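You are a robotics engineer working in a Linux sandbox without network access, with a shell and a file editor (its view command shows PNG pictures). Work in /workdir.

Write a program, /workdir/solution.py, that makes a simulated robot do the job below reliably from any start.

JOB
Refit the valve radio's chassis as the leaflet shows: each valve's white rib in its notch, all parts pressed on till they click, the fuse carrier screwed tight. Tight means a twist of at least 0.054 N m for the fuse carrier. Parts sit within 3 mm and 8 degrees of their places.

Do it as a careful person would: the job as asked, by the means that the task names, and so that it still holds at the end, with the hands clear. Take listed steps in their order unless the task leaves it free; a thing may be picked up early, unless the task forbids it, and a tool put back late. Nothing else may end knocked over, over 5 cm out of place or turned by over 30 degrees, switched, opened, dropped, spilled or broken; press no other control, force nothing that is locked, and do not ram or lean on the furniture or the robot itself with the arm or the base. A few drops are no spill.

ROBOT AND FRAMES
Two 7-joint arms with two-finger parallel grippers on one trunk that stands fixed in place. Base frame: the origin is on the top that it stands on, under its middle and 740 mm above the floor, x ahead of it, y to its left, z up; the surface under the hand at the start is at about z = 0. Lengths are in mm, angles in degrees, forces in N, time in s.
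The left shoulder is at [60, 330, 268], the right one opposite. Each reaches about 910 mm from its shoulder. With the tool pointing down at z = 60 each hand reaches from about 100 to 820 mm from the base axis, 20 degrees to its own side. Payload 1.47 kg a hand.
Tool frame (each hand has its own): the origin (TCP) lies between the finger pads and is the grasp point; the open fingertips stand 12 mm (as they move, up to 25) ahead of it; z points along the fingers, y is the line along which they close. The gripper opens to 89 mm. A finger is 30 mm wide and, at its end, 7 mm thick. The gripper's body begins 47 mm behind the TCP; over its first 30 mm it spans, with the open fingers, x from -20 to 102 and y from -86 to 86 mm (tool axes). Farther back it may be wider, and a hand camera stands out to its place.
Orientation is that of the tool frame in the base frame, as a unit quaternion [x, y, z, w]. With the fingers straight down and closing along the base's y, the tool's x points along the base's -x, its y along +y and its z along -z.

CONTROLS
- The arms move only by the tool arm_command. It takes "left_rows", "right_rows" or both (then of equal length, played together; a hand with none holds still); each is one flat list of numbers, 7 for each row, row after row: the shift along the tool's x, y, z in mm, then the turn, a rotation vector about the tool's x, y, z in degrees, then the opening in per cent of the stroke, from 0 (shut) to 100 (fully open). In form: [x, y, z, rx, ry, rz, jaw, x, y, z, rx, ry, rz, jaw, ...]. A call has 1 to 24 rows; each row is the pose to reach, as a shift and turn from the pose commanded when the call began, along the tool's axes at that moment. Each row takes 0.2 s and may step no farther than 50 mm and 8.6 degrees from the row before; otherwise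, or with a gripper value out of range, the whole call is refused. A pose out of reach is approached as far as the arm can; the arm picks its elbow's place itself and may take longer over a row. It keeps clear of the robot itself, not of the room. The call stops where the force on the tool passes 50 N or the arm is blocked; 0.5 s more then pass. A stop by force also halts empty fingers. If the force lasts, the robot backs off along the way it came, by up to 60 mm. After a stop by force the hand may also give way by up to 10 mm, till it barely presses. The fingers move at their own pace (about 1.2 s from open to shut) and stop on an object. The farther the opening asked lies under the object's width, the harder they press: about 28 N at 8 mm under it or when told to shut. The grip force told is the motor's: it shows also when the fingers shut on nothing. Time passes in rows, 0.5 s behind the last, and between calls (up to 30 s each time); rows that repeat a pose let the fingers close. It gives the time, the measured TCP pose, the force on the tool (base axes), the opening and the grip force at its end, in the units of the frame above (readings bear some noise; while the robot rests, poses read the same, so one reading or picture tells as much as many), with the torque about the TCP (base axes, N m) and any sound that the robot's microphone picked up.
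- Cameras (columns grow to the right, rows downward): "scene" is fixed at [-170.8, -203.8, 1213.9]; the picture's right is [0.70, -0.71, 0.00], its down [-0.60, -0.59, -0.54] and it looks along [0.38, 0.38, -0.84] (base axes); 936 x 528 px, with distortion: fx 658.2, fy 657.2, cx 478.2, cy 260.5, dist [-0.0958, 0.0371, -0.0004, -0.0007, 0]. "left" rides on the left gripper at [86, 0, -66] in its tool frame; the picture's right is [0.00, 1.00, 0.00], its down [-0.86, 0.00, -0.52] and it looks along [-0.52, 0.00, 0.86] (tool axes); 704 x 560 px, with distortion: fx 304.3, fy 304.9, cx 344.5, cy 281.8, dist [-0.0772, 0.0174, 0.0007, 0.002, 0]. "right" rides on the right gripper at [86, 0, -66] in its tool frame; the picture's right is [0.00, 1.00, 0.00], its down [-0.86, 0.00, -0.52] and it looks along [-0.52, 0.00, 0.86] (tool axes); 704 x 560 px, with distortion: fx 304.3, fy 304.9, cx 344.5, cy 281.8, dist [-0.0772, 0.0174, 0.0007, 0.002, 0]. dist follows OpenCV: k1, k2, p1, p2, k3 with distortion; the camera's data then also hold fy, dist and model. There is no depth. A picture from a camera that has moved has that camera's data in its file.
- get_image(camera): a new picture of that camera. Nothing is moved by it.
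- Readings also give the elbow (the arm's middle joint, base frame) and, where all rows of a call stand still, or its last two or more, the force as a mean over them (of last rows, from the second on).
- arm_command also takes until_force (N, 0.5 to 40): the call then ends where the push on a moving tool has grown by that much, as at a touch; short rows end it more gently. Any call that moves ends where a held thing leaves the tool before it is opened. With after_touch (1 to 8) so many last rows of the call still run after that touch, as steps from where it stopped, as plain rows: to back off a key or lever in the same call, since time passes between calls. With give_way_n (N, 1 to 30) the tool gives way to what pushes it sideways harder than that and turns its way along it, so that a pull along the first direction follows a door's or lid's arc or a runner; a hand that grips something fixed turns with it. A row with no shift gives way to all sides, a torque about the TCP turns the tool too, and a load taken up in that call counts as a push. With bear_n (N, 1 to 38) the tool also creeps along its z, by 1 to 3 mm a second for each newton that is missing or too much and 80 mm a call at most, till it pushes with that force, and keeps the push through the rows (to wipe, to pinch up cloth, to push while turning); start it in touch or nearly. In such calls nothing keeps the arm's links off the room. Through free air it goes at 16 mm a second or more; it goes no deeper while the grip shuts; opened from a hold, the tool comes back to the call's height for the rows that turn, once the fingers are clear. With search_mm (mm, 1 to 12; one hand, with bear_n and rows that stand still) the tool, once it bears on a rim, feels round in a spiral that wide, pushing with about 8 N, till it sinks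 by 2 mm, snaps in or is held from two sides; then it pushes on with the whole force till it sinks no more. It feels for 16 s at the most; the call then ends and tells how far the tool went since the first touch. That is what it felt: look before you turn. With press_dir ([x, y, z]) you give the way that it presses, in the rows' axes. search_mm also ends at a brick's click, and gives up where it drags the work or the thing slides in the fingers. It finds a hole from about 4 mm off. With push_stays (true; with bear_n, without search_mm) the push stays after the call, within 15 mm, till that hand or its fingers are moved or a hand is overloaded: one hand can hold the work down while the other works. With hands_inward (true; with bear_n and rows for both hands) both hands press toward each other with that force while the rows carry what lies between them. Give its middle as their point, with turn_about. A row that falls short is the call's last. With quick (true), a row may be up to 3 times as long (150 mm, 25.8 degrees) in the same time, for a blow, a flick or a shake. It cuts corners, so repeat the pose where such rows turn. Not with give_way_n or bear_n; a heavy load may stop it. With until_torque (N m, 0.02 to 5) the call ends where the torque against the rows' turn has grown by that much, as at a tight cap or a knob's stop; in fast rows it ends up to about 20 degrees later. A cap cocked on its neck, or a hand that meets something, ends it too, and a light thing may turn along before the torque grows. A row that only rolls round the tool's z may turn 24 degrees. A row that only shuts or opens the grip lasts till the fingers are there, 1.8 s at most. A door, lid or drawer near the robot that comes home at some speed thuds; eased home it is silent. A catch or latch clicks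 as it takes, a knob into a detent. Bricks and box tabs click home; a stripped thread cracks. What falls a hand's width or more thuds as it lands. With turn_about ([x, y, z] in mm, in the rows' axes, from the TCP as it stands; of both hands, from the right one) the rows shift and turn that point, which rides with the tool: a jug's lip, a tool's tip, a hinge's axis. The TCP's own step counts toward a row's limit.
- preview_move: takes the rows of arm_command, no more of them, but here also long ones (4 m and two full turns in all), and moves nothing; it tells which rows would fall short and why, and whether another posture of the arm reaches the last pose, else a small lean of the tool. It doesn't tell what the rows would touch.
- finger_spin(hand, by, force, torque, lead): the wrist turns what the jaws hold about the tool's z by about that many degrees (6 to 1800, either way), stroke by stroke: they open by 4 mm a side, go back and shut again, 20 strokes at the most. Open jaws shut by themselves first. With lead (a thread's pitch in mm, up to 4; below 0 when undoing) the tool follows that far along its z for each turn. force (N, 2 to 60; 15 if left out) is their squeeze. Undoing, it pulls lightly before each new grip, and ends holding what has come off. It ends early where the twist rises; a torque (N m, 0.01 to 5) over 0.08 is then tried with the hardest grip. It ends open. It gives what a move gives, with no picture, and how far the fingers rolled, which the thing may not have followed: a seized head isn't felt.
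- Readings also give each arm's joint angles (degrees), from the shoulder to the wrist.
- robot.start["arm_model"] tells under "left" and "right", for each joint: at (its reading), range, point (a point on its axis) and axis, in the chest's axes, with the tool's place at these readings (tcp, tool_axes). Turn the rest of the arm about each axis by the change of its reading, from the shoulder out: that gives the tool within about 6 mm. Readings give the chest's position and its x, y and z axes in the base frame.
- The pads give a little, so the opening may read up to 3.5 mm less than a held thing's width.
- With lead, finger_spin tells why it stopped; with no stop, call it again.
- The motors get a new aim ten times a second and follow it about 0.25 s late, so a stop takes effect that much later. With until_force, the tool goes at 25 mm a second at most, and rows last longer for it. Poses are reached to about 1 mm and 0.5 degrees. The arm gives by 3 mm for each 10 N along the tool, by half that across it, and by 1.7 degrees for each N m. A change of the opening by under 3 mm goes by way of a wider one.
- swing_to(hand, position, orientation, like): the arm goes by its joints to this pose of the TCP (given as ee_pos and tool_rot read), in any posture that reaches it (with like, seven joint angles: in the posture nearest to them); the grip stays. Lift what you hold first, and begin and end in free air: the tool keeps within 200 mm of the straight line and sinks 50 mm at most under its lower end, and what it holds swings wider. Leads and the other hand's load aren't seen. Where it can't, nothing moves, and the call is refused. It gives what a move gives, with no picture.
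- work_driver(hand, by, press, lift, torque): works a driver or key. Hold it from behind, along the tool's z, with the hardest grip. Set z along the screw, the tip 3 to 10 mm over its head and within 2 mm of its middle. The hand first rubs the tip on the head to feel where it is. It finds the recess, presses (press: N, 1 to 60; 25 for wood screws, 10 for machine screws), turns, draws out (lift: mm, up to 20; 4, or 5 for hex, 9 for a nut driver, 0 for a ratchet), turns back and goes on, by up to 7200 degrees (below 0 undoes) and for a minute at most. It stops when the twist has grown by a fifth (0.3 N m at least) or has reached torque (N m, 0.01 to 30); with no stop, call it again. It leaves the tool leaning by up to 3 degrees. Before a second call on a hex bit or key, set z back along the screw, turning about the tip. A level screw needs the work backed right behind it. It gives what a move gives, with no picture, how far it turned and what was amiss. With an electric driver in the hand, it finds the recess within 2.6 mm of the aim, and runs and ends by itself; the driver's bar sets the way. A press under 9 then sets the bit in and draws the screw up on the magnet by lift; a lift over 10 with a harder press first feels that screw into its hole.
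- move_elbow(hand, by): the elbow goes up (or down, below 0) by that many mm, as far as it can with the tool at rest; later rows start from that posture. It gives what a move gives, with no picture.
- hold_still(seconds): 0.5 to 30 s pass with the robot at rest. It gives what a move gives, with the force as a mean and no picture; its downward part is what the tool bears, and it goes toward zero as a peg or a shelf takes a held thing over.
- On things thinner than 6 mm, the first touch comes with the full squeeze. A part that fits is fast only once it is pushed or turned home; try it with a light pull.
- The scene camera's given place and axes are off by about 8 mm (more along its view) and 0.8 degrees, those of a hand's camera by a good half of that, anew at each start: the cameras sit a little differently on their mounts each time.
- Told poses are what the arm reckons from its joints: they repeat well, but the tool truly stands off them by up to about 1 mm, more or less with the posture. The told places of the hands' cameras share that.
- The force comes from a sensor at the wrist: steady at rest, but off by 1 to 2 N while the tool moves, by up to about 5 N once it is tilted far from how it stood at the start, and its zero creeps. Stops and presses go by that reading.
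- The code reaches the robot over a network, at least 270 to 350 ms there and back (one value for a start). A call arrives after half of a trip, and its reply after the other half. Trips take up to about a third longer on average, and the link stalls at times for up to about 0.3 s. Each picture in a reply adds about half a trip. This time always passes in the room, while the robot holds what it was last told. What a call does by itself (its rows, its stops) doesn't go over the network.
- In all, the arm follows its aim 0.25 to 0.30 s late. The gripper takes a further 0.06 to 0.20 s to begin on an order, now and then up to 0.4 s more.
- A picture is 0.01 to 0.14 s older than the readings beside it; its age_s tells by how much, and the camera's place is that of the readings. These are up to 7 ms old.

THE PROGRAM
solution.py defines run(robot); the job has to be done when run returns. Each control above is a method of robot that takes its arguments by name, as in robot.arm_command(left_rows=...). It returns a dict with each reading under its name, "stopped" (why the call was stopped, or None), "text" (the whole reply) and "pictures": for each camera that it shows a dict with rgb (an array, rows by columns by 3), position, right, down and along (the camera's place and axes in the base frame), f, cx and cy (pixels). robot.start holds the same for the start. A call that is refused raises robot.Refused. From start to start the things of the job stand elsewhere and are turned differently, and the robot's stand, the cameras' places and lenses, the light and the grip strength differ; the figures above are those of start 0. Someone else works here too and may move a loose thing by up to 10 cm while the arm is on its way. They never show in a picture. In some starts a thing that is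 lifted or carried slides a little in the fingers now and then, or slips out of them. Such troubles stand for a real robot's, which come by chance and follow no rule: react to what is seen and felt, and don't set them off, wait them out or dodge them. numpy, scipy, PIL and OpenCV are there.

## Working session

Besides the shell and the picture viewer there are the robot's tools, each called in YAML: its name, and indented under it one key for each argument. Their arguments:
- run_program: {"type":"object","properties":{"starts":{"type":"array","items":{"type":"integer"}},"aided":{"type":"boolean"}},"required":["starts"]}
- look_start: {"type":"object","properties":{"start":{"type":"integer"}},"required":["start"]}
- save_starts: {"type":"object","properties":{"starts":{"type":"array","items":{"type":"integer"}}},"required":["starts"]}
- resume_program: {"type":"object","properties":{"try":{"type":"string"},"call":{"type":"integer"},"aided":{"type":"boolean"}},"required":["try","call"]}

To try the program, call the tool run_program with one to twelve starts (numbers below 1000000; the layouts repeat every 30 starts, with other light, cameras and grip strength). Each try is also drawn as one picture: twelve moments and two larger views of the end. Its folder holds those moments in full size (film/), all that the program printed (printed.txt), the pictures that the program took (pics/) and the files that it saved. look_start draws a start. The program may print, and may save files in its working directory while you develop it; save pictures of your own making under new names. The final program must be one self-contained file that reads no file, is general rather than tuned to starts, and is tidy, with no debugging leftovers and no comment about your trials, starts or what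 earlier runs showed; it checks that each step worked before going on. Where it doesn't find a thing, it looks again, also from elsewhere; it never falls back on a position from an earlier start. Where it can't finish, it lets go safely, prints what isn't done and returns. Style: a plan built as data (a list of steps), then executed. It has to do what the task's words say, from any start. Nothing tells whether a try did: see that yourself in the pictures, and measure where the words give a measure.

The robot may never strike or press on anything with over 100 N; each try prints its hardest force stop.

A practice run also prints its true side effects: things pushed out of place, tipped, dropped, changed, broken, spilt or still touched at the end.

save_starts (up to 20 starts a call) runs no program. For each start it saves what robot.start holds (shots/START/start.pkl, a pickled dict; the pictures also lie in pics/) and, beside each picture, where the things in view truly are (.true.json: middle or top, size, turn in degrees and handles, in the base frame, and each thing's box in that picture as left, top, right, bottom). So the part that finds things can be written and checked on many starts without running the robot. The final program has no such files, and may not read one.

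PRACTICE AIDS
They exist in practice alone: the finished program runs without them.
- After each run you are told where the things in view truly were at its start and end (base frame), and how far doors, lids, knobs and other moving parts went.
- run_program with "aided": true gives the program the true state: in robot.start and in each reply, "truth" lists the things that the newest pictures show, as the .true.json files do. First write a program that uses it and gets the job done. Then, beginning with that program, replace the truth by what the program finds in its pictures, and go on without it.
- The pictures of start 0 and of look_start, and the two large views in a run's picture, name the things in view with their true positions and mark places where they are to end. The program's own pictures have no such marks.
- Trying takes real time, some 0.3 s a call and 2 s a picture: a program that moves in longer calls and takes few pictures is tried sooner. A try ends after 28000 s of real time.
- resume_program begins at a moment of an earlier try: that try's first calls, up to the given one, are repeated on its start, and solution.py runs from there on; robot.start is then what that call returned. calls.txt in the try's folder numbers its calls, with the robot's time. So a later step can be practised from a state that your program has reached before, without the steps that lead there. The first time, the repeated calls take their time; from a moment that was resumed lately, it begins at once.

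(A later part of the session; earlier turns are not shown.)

View /workdir/pics/t.png

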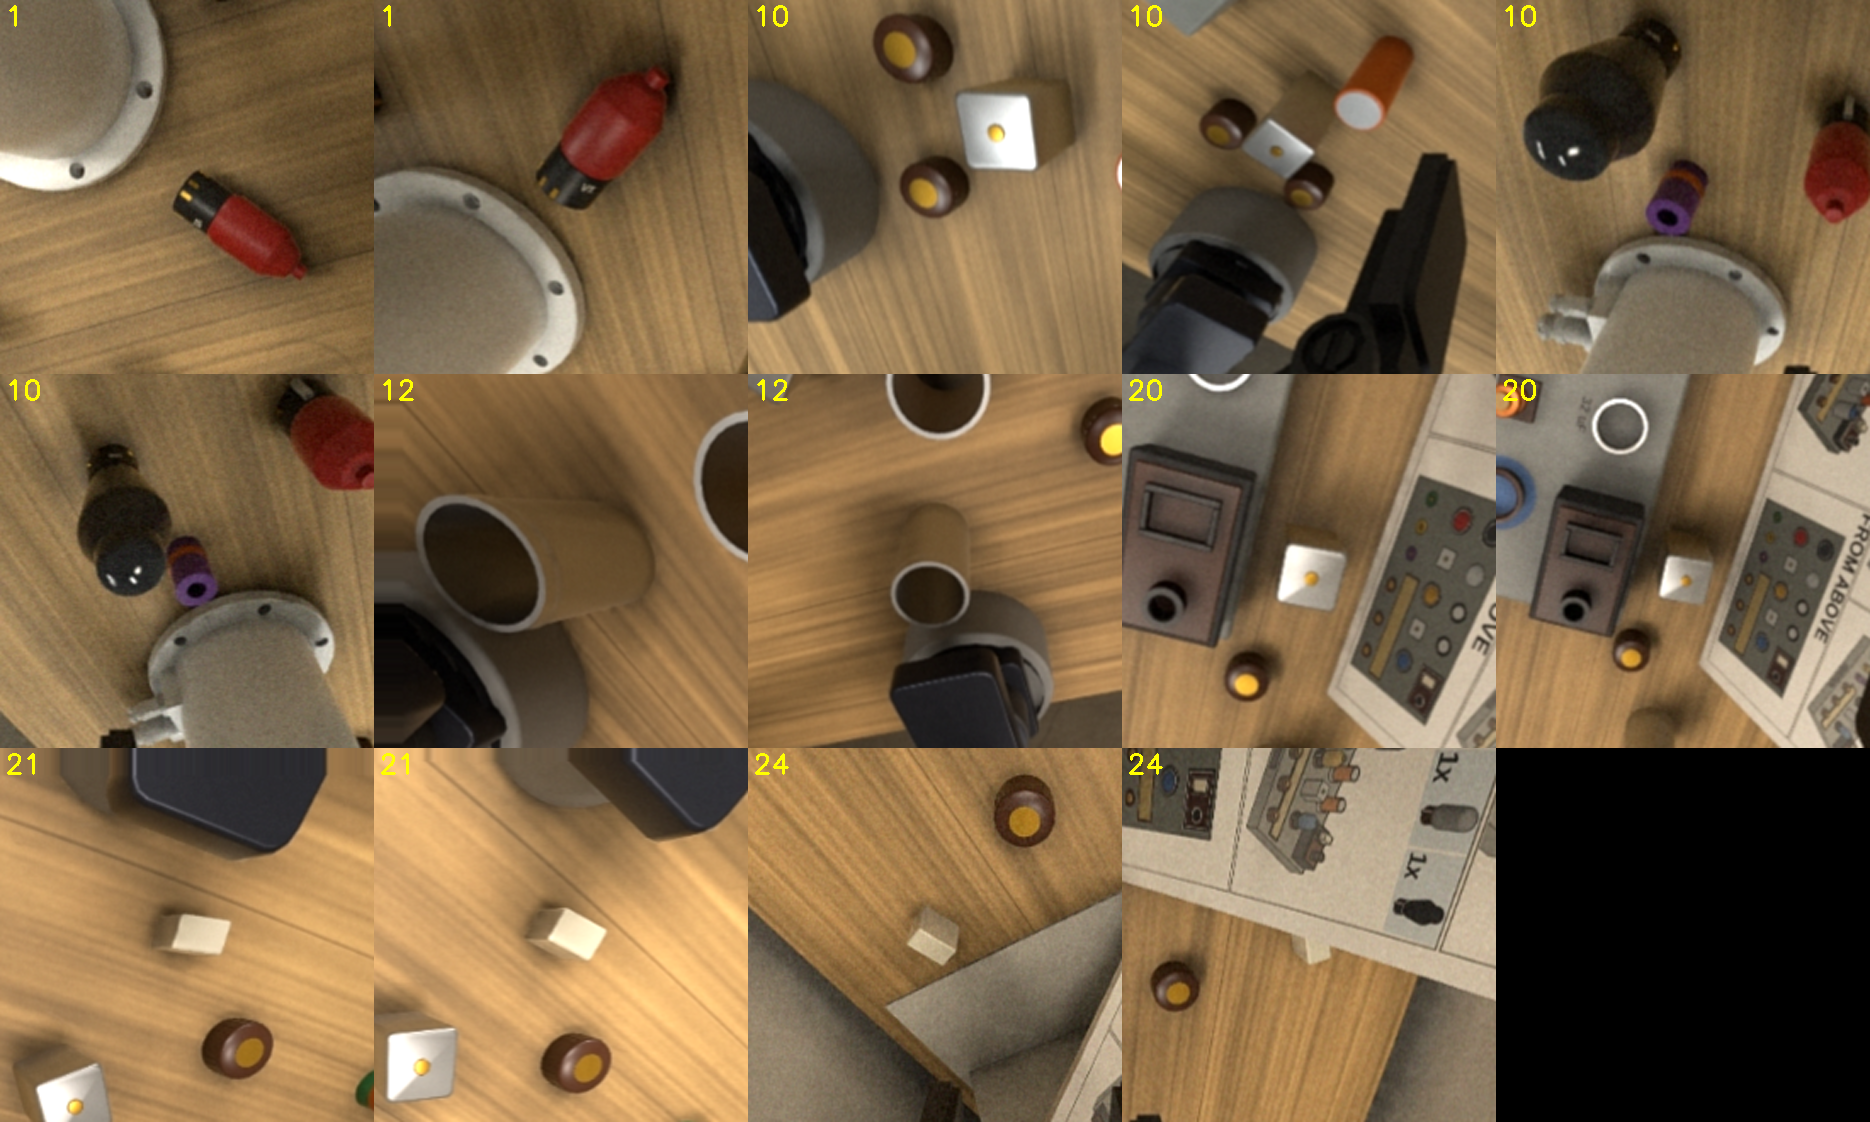

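```bash
cd /workdir; tail -3 /tmp/train2.log; ps aux | grep net.py | head; ls; wc -l src/*.py dev/*.py; ls runs
```

```text
44250 6074 loss 0.0998 h 0.084 miss 0.100 fp 0.073
44500 6113 loss 0.1028 h 0.084 miss 0.100 fp 0.071
44750 6155 loss 0.1054 h 0.083 miss 0.101 fp 0.069
agent     4617  0.0  0.0   4320  2688 ?        S    12:25   0:00 grep net.py
__pycache__
data
dev
pics
runs
shots
solution.py
src
start0
    19 src/a_head.py
   197 src/b_arm.py
   210 src/c_move.py
   271 src/d_view.py
    45 src/e_room.py
    54 src/f_kinds.py
   305 src/g_parts.py
   168 src/h_bench.py
   191 src/i_plan.py
   137 src/j_scout.py
   209 src/k_job.py
    38 src/x_plan.py
   383 src/y_net.py
    76 dev/ba.py
     7 dev/core.py
    20 dev/drift.py
    11 dev/e1.py
    24 dev/e2.py
    23 dev/e3.py
    93 dev/e4.py
    44 dev/fitc.py
    66 dev/harness.py
    41 dev/kin.py
    20 dev/lab0.py
    42 dev/lab1.py
    64 dev/labels.py
    14 dev/lay.py
    20 dev/leaf.py
    31 dev/leaf2.py
    35 dev/lib0.py
    16 dev/mock0.py
    41 dev/mock1.py
    98 dev/net.py
    16 dev/orth.py
    18 dev/ov.py
     9 dev/packnet.py
    23 dev/rec.py
    41 dev/s1.py
    11 dev/t1.py
    27 dev/t10.py
    14 dev/t11.py
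    11 dev/t12.py
    20 dev/t13.py
     9 dev/t14.py
    10 dev/t2.py
    29 dev/t3.py
    14 dev/t4.py
    24 dev/t5.py
    15 dev/t6.py
    10 dev/t7.py
    12 dev/t8.py
     9 dev/t9.py
    13 dev/vw.py
  3348 total
002_start1
004_start8
005_start8
006_start1
006_start15
006_start8
006_start9
007_start2
007_start3
007_start38
007_start68
007_start7
007_start8
008_start0
008_start1
008_start10
008_start11
008_start2
008_start3
008_start4
008_start5
008_start6
008_start7
008_start8
008_start9
009_start12
009_start13
009_start14
009_start15
009_start16
009_start17
009_start18
009_start19
009_start20
009_start21
009_start22
009_start23
010_start24
010_start25
010_start26
010_start27
010_start28
010_start29
011_start25
011_start8
```

```bash
cd /workdir; cat src/a_head.py src/b_arm.py src/c_move.py
```

```text
"""Refit the valve radio's chassis as the leaflet shows.

The job is the list PLAN. The hand cameras find the chassis and the loose parts; each part is then
picked up, brought over its place, pressed home and checked. Lengths are mm, angles degrees.
"""
import base64
import heapq
import itertools
import math
import re
import zlib
from collections import namedtuple
from dataclasses import dataclass, field

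import cv2
import numpy as np
from scipy.optimize import least_squares
from scipy.spatial.transform import Rotation

# ---------------------------------------------------------------- geometry

UP = np.array([0.0, 0.0, 1.0])


def turn(axis, degrees):
    """Rotation matrices about a coordinate axis (0, 1 or 2)."""
    angle = np.radians(np.asarray(degrees, float))
    i, j = (axis + 1) % 3, (axis + 2) % 3
    matrix = np.zeros(angle.shape + (3, 3))
    matrix[..., axis, axis] = 1
    matrix[..., i, i] = matrix[..., j, j] = np.cos(angle)
    matrix[..., j, i] = np.sin(angle)
    matrix[..., i, j] = -np.sin(angle)
    return matrix


def spin(vector):
    """The rotation matrix of a rotation vector in degrees."""
    return cv2.Rodrigues(np.radians(np.asarray(vector, float)))[0]


def spin_of(matrix):
    return Rotation.from_matrix(matrix).as_rotvec(degrees=True)


def length(vector):
    return np.linalg.norm(vector, axis=-1)


def unit(vector):
    return vector / np.maximum(length(vector), 1e-9)[..., None]


def wrap(degrees, period=360):
    return (degrees + period / 2) % period - period / 2


def bearing(vector):
    return np.degrees(np.arctan2(vector[..., 1], vector[..., 0]))


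def tool_axes(yaw, pitch):
    """The tool pointing down, its camera toward yaw + 180, leaning about the closing axis."""
    return turn(2, yaw) @ turn(1, pitch + 180)


# ---------------------------------------------------------------- the arms' shape

HANDS = ("left", "right")
OTHER = {"left": "right", "right": "left"}
SHOULDER = {"left": np.array([60.0, 330, 268]), "right": np.array([60.0, -330, 268])}
JOINT_SIGN = {"left": np.array([-1.0, 1, -1, -1, -1, 1, -1]), "right": np.array([1.0, 1, 1, -1, 1, 1, 1])}
JOINT_ZERO = np.array([0, 0, 0, 180.0, 0, 0, 0])
JOINT_LOW = np.array([-175.0, -116, -175, -3, -175, -95, -175])
JOINT_HIGH = np.array([175.0, 118, 175, 181, 175, 178, 175])
LINKS = (((0, 0, 0), 0), ((0, 0, 0), -90), ((0, -293, 0), 90), ((52.5, 0, 0), 90),
         ((77.5, -342.5, 0), 90), ((0, 0, 0), 90), ((76, 97, 0), -90))
FLANGE = 150.0
FULL_OPENING = 88.8

# Balls that cover the right arm: link, x, y, z in the link's frame, radius.
ARM_BALLS = np.array([
    (0, 0, 0, -240, 52), (0, 0, 0, -195, 48), (0, 0, 0, -150, 48), (0, 0, 0, -105, 48),
    (0, 0, 0, -55, 48), (0, 0, 0, 0, 52), (0, 0, 45, 0, 52), (0, 0, 88, 0, 50),
    (1, 0, -55, 88, 48), (1, 0, -115, 80, 48), (1, 0, -130, 10, 50), (1, 0, -175, 0, 48),
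    (2, 0, 0, -65, 48), (2, 15, 0, -20, 48), (2, 52, 0, 0, 50), (2, 52, -50, 0, 50),
    (3, 0, 0, 80, 48), (3, 40, -50, 78, 42), (3, 75, -90, 60, 46), (3, 77, -88, 0, 46),
    (3, 77, -140, 0, 44), (3, 77, -190, 0, 44),
    (4, 0, 25, -110, 34), (4, 0, 60, -60, 32), (4, 0, 55, 0, 42), (4, 0, 0, 0, 44),
    (5, 35, 0, -10, 44), (5, 76, -25, 0, 44), (5, 76, 20, 0, 44), (5, 76, 60, 0, 42)], float)
ARM_LINK = ARM_BALLS[:, 0].astype(int)
# Balls that cover the gripper's body and its camera: x, y, z in the tool frame, radius.
BODY_BALLS = np.array(
    [(x, y, -65, 18) for x in (-4, 16) for y in (-35, -12, 12, 35)]
    + [(0, y, z, 38) for y in (-14, 14) for z in (-100, -140)]
    + [(-46, y, z, 17) for y in (-9, 9) for z in (-92, -114)]
    + [(x, y, z, 15) for x, z in ((84, -82), (95, -76), (104, -96)) for y in (-10, 10)]
    + [(60, 0, -110, 14)], float)


def fingertip(opening):
    """How far the fingertips stand ahead of the TCP."""
    return -30.0 + math.sqrt(55.0 ** 2 - (opening / 2 - 9) ** 2)


def hand_balls(opening):
    """Balls that cover the whole gripper at this opening."""
    half, tip = opening / 2, fingertip(opening)
    finger = [(x, half + y, tip - z, 3.5) for x in (-11.5, -4, 4, 11.5)
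              for y, z in ((3.5, 3.5), (8.5, 12))]
    finger += [(x, half + 8, tip - z, 4) for x in (-11, 11) for z in (23, 34)]
    finger += [(x, half + 9, tip - 46, 8) for x in (-7, 7)]
    finger += [(0, half + 26, tip - 60, 9), (0, 45 + 0.37 * opening, tip - 70 - 0.1 * opening, 9)]
    finger = np.array(finger)
    return np.r_[BODY_BALLS, finger, finger * (1, -1, 1, 1)]


def link_frames(hand, joints):
    """Origins and axes of the seven links and of the tool, for any array of postures."""
    angles = np.asarray(joints, float) * JOINT_SIGN[hand] + JOINT_ZERO
    origin, axes, origins, frames = SHOULDER[hand], np.eye(3), [], []
    for i, (offset, twist) in enumerate(LINKS):
        origin = origin + axes @ np.array(offset, float)
        axes = axes @ turn(0, twist) @ turn(2, angles[..., i])
        origins.append(np.broadcast_to(origin, angles.shape[:-1] + (3,)))
        frames.append(axes)
    return np.stack(origins + [origin + FLANGE * axes[..., 2]], -2), np.stack(frames + [axes], -3)


def tool_pose(hand, joints):
    origins, frames = link_frames(hand, joints)
    return origins[..., 7, :], frames[..., 7, :, :]


def carry_balls(balls, position, axes):
    """Balls given in a frame, put into the base frame."""
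    centres = position[..., None, :] + balls[:, :3] @ np.swapaxes(axes, -1, -2)
    return np.concatenate([centres, np.broadcast_to(balls[:, 3:], centres.shape[:-1] + (1,))], -1)


def arm_balls(hand, joints):
    origins, frames = link_frames(hand, joints)
    offsets = ARM_BALLS[:, 1:4].copy()
    if hand == "left":
        offsets[np.arange(len(offsets)), 1 + ARM_LINK % 2] *= -1
    centres = origins[..., ARM_LINK, :] + (frames[..., ARM_LINK, :, :] @ offsets[..., None])[..., 0]
    return np.concatenate([centres, np.broadcast_to(ARM_BALLS[:, 4:], centres.shape[:-1] + (1,))], -1)


def ball_gap(some, others):
    """The least distance between two sets of balls."""
    a, b = some[..., :3], others[..., :3]
    squares = (a * a).sum(-1)[..., None] + (b * b).sum(-1)[..., None, :] - 2 * a @ np.swapaxes(b, -1, -2)
    return (np.sqrt(np.maximum(squares, 0)) - some[..., None, 3] - others[..., None, :, 3]).min((-1, -2))


def own_gap(arm, hand):
    """The least distance between the parts of one arm that can meet."""
    return np.min([ball_gap(hand, arm[..., :23, :]), ball_gap(arm[..., 22:, :], arm[..., :14, :]),
                   ball_gap(arm[..., 19:22, :], arm[..., :10, :])], 0)


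def postures(hand, position, axes):
    """All postures that reach the given poses, over a grid of last joint angles (NaN: none)."""
    last = np.arange(-171.0, 172, 3)
    position, axes = position[..., None, :], axes[..., None, :, :]
    wrist_axes = axes @ turn(2, -last) @ turn(0, 90)
    reach = position - FLANGE * axes[..., 2] - wrist_axes @ np.array([76.0, 97, 0]) - SHOULDER[hand]
    upper, fore, found = math.hypot(293, 52.5), math.hypot(342.5, 77.5), []
    with np.errstate(invalid="ignore", divide="ignore"):
        bend = np.arccos((length(reach) ** 2 - upper ** 2 - fore ** 2) / (2 * upper * fore))
        q4 = np.degrees(math.atan2(293, 52.5) + math.atan2(342.5, 77.5) - bend)
        elbow_axes = turn(0, 90) @ turn(2, q4)
        line3 = unit(np.array([52.5, 0, 293]) + elbow_axes @ np.array([77.5, -342.5, 0]))
        cos5 = -(elbow_axes[..., 1] * line3).sum(-1)
        side3 = -elbow_axes[..., 1] - cos5[..., None] * line3
        line = unit(reach)
        cos6 = (wrist_axes[..., 2] * line).sum(-1)
        side6 = unit(wrist_axes[..., 2] - cos6[..., None] * line)
        swivel = (-cos5 / length(side3) * cos6 / np.sqrt(1 - cos6 ** 2))[..., None]
        frame3 = np.stack([line3, unit(side3), np.cross(line3, unit(side3))], -2)
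        for branch in (1, -1):
            side = swivel * side6 + branch * np.sqrt(1 - swivel ** 2) * np.cross(line, side6)
            top = np.stack([line, side, np.cross(line, side)], -1) @ frame3
            rest = np.swapaxes(top @ elbow_axes @ turn(0, 90), -1, -2) @ wrist_axes
            q5, q6 = np.arctan2(rest[..., 0, 2], -rest[..., 1, 2]), np.arctan2(rest[..., 2, 0], rest[..., 2, 1])
            for flip in (1, -1):
                angles = (np.arctan2(flip * top[..., 1, 2], flip * top[..., 0, 2]),
                          flip * np.arccos(top[..., 2, 2].clip(-1, 1)),
                          np.arctan2(flip * top[..., 2, 1], -flip * top[..., 2, 0]),
                          np.radians(q4), q5, q6, np.radians(last) + 0 * q5)
                found.append((np.degrees(np.stack(angles, -1)) - JOINT_ZERO) * JOINT_SIGN[hand])
        found = np.concatenate(found, -2)
        found[~((found > JOINT_LOW + 3) & (found < JOINT_HIGH - 3)).all(-1)] = np.nan
    return found


def glide(hand, joints, shift, steps=4):
    """The postures along a straight move of the tool, by least joint motion (NaN: out of reach)."""
    joints = np.array(joints, float)
    start, axes = tool_pose(hand, joints)
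    way = []
    for k in range(1, steps + 1):
        for _ in range(3):
            origins, frames = link_frames(hand, joints)
            hinges = frames[..., :7, :, 2] * JOINT_SIGN[hand][:, None]
            rates = np.concatenate([np.cross(hinges, origins[..., 7:, :] - origins[..., :7, :]), 200 * hinges], -1)
            error = np.concatenate([start + shift * k / steps - origins[..., 7, :],
                                    100 * np.cross(frames[..., 7, :, :], axes, axis=-2).sum(-1)], -1)
            effort = np.linalg.solve(np.swapaxes(rates, -1, -2) @ rates + 20 * np.eye(6), error[..., None])
            joints = joints + np.degrees(rates @ effort)[..., 0].clip(-20, 20)
        good = (length(error) < 2) & ((joints > JOINT_LOW + 2) & (joints < JOINT_HIGH - 2)).all(-1)
        way.append(np.where(good[..., None], joints, np.nan))
    return np.stack(way, -2)


# ---------------------------------------------------------------- moving clear of the room

class Trouble(Exception):
    """A step did not go as planned."""


class NoWay(Trouble):
    """An arm finds no clear way to a posture."""


Prism = namedtuple("Prism", "x y half_x half_y yaw top rounding bottom lean")


def prism(centre, half, yaw, top, rounding=0.0, bottom=-1000.0, lean=0.0):
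    """An obstacle whose footprint is a rectangle widened by a radius; it may lean along its own x."""
    return Prism(centre[0], centre[1], half[0], half[1], yaw, top, rounding, bottom, lean)


def prism_gaps(balls, prisms):
    """The distance of each ball from the nearest of the prisms."""
    x, y, half_x, half_y, yaw, top, rounding, bottom, lean = np.asarray(prisms, np.float32).T
    balls = balls.astype(np.float32)
    cos, sin = np.cos(np.radians(yaw)), np.sin(np.radians(yaw))
    dx, dy, z = balls[..., 0:1] - x, balls[..., 1:2] - y, balls[..., 2:3]
    a, b = (abs(dx * cos + dy * sin - lean * z) - half_x) / np.hypot(1, lean), abs(dy * cos - dx * sin) - half_y
    side, above = beyond(a, b) - rounding, np.maximum(z - top, bottom - z)
    return beyond(side, above).min(-1) - balls[..., 3]


def beyond(a, b):
    """The distance from a corner, given those from its two faces."""
    return np.sqrt(np.maximum(a, 0) ** 2 + np.maximum(b, 0) ** 2) + np.minimum(np.maximum(a, b), 0)


def tool_gap(balls, prisms):
    """The room that a gripper has to spare among prisms on the table; its body wants more than its fingers."""
    gaps = np.minimum(prism_gaps(balls, prisms), balls[..., 2] - balls[..., 3])
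    gaps[..., :len(BODY_BALLS)] -= 4
    return gaps.min(-1)


def posture_cost(joints):
    """How awkward a posture is: twisted, folded over at the wrist or near a joint's end."""
    room = np.minimum(joints - JOINT_LOW, JOINT_HIGH - joints)
    return (0.25 * abs(joints[..., 2]) + 0.25 * abs(joints[..., 4]) + 0.5 * np.maximum(10 - joints[..., 5], 0)
            + np.maximum(15 - room, 0).sum(-1))


def swing_time(start, goal):
    return 1.5 + abs(goal - start).max(-1) / 55


class Arms:
    """Both arms: their last readings, straight moves, and swings that keep clear of the room."""

    def __init__(self, robot):
        self.robot = robot
        self.reply = robot.start
        self.aim = {hand: self.pose(hand) for hand in HANDS}
        self.jaw = {hand: FULL_OPENING for hand in HANDS}
        self.load = {hand: np.zeros((0, 4)) for hand in HANDS}
        self.sounds = []

    def pose(self, hand):
        return (np.array(self.reply[hand + "_ee_pos"], float),
                Rotation.from_quat(self.reply[hand + "_tool_rot"]).as_matrix())

    def joints(self, hand):
        return np.array(self.reply[hand + "_joint angles"], float)

    def opening(self, hand):
        return self.reply[hand + "_opening"]

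    def force(self, hand):
        return np.array(self.reply[hand + "_wrist_force"], float)

    def balls(self, hand, joints=None, laden=True):
        """Balls that cover an arm with its gripper and load, as it stands or in another posture."""
        joints = self.joints(hand) if joints is None else joints
        gripper = np.r_[hand_balls(self.opening(hand)), self.load[hand][:None if laden else 0]]
        return np.concatenate([arm_balls(hand, joints), carry_balls(gripper, *tool_pose(hand, joints))], -2)

    def note(self, reply):
        self.reply = reply
        for line in re.findall(r"heard: (.*)", reply["text"]):
            self.sounds += re.findall(r"\w+", line)
        return reply["stopped"]

    def move(self, hand, position=None, axes=None, jaw=None, step=45.0, dwell=0, **options):
        """Go straight to a pose; returns why the move was stopped, or None."""
        self.jaw[hand] = self.jaw[hand] if jaw is None else min(max(jaw, 0.0), FULL_OPENING)
        position = self.aim[hand][0] if position is None else np.asarray(position, float)
        axes = self.aim[hand][1] if axes is None else axes
        while True:
            origin, frame = self.aim[hand]
            change = np.r_[(position - origin) @ frame, spin_of(frame.T @ axes)]
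            count = max(1, math.ceil(max(length(change[:3]) / step, length(change[3:]) / 8) - 1e-6))
            done = min(count, 24 - dwell)
            rows = [float(value) for k in [*range(1, done + 1)] + [done] * dwell
                    for value in (*(change * k / count), 100 * (self.jaw[hand] / FULL_OPENING))]
            stopped = self.note(self.robot.arm_command(**{hand + "_rows": rows}, **options))
            change *= done / count
            self.aim[hand] = (origin + frame @ change[:3], frame @ spin(change[3:]))
            astray = length(self.pose(hand)[0] - self.aim[hand][0]) > 8
            if stopped or astray or "bear_n" in options:
                self.aim[hand] = self.pose(hand)
                return stopped or ("fell short" if astray and "bear_n" not in options else None)
            if done == count:
                return None

    @staticmethod
    def gaps(hand, joints, obstacles, gripper, others):
        """Room to spare in these postures: to the obstacles, within the arm, to the other arm."""
        arm, tool = arm_balls(hand, joints), carry_balls(gripper, *tool_pose(hand, joints))
        outer = np.minimum(prism_gaps(arm[..., 6:, :], obstacles).min(-1) - 10, tool_gap(tool, obstacles))
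        return np.stack([outer, own_gap(arm, tool), ball_gap(np.concatenate([arm[..., 6:, :], tool], -2), others)], -1)

    @staticmethod
    def waypoints(hand, ends, scatter):
        """The two ends of a swing, and postures that it may go by."""
        shifted = [glide(hand, ends, np.array(shift))[:, -1]
                   for shift in ((0, 0, 90), (0, 0, 200), (-60, -60, 50), (70, 0, 60))]
        nodes = shifted + [ends + (q1, 0, 0, 0, 0, 0, 0) for q1 in (-20, 20)]
        for share, (q2, q4) in itertools.product((0, 0.25, 0.5, 0.75, 1), ((-10, 115), (-25, 125), (5, 100))):
            q1, q7 = ((1 - share, share) @ ends)[[0, 6]]
            nodes.append([(q1, q2, 0, q4, 0, 180 - q4 - q2, q7)])
        nodes.append(((0.65, 0.35), (0.35, 0.65)) @ shifted[1])
        nodes.append([(*node[:6], q7) for node in shifted[1] for q7 in ends[:, 6]])
        nodes = np.concatenate([ends] + nodes)
        if scatter:
            random = np.random.default_rng(scatter)
            nodes = np.r_[nodes, ends[np.arange(150) % 2] + random.normal(0, scatter, (150, 7))]
        sound = ((nodes > JOINT_LOW + 2) & (nodes < JOINT_HIGH - 2)).all(-1)
        return np.r_[ends, nodes[2:][sound[2:]]]

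    def route(self, hand, goal, obstacles, barred=(), scatter=0):
        """Postures to swing through to the goal, or None where there is no clear way."""
        others, gripper = self.balls(OTHER[hand]), np.r_[hand_balls(self.opening(hand)), self.load[hand]]
        nodes = self.waypoints(hand, np.array([self.joints(hand), goal]), scatter)
        wanted = np.array([20.0, 30, 45])
        spare = self.gaps(hand, nodes, obstacles, gripper, others)
        usable = [i for i in range(len(nodes)) if i < 2 or (spare[i] >= wanted).all()]

        def clear(i, j):
            if any(abs(nodes[i] - a).max() < 8 and abs(nodes[j] - b).max() < 8 for a, b in barred):
                return False
            share = np.linspace(0, 1, 4 + int(abs(nodes[j] - nodes[i]).max() / 4))[:, None]
            way = (1 - share) * nodes[i] + share * nodes[j]
            track = tool_pose(hand, way)[0]
            line = unit(track[-1] - track[0])
            along = ((track - track[0]) @ line).clip(0, length(track[-1] - track[0]))
            if (length(track - track[0] - along[:, None] * line).max() > 175
                    or track[:, 2].min() < min(track[0, 2], track[-1, 2]) - 38):
                return False
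            need = np.minimum(wanted, np.minimum(spare[i] - 3 + 60 * share, spare[j] - 3 + 60 * (1 - share)))
            return (self.gaps(hand, way, obstacles, gripper, others) >= need).all()

        queue, reached = [(0.0, 0.0, (0,))], set()
        while queue:
            _, cost, path = heapq.heappop(queue)
            last = path[-1]
            if last in reached or (len(path) > 1 and not clear(path[-2], last)):
                continue
            if last == 1:
                return nodes[list(path[1:])]
            reached.add(last)
            for node in usable:
                if node not in reached:
                    total = cost + swing_time(nodes[last], nodes[node])
                    rest = 0 if node == 1 else swing_time(nodes[node], goal)
                    heapq.heappush(queue, (total + rest, total, path + (node,)))
        return self.route(hand, goal, obstacles, barred, scatter + 12) if scatter < 24 else None

    def swing(self, hand, goal, obstacles):
        """Bring an arm into a posture by way of free air."""
        barred = []
        for _ in range(6):
            if abs(self.joints(hand) - goal).max() < 0.3:
                return
            way = self.route(hand, goal, obstacles, barred)
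            if way is None:
                break
            for joints in way:
                position, axes = tool_pose(hand, joints)
                try:
                    stopped = self.note(self.robot.swing_to(
                        hand=hand, position=position.tolist(), like=joints.tolist(),
                        orientation=Rotation.from_matrix(axes).as_quat().tolist()))
                except self.robot.Refused:
                    barred.append((self.joints(hand), joints))
                    break
                self.aim[hand] = self.pose(hand) if stopped else (position, axes)
                if stopped:
                    raise Trouble(f"the {hand} arm's swing was stopped: {stopped}")
            else:
                return
        raise NoWay(f"the {hand} arm finds no clear way")

    def settle(self, hand, positions, axes, obstacles, gripper, others, room=22, ranks=(0, 3, 7, 12, 20)):
        """For each pose the handiest clear posture and its cost (infinite: there is none)."""
        found = postures(hand, positions, axes)
        costs = np.nan_to_num(posture_cost(found) + 2 * swing_time(self.joints(hand), found), nan=np.inf)
        order = np.argsort(costs, -1)[:, ranks]
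        found, costs = np.take_along_axis(found, order[..., None], 1), np.take_along_axis(costs, order, 1)
        real = np.isfinite(costs)
        if real.any():
            spare = self.gaps(hand, found[real], obstacles, gripper, others)
            costs[real] += np.where((spare >= (room, 30, 45)).all(-1),
                                    np.maximum((22, 60, 80) - spare, 0) @ (1, 0.4, 0.2), np.inf)
        return found[np.arange(len(found)), costs.argmin(-1)], costs.min(-1)
```

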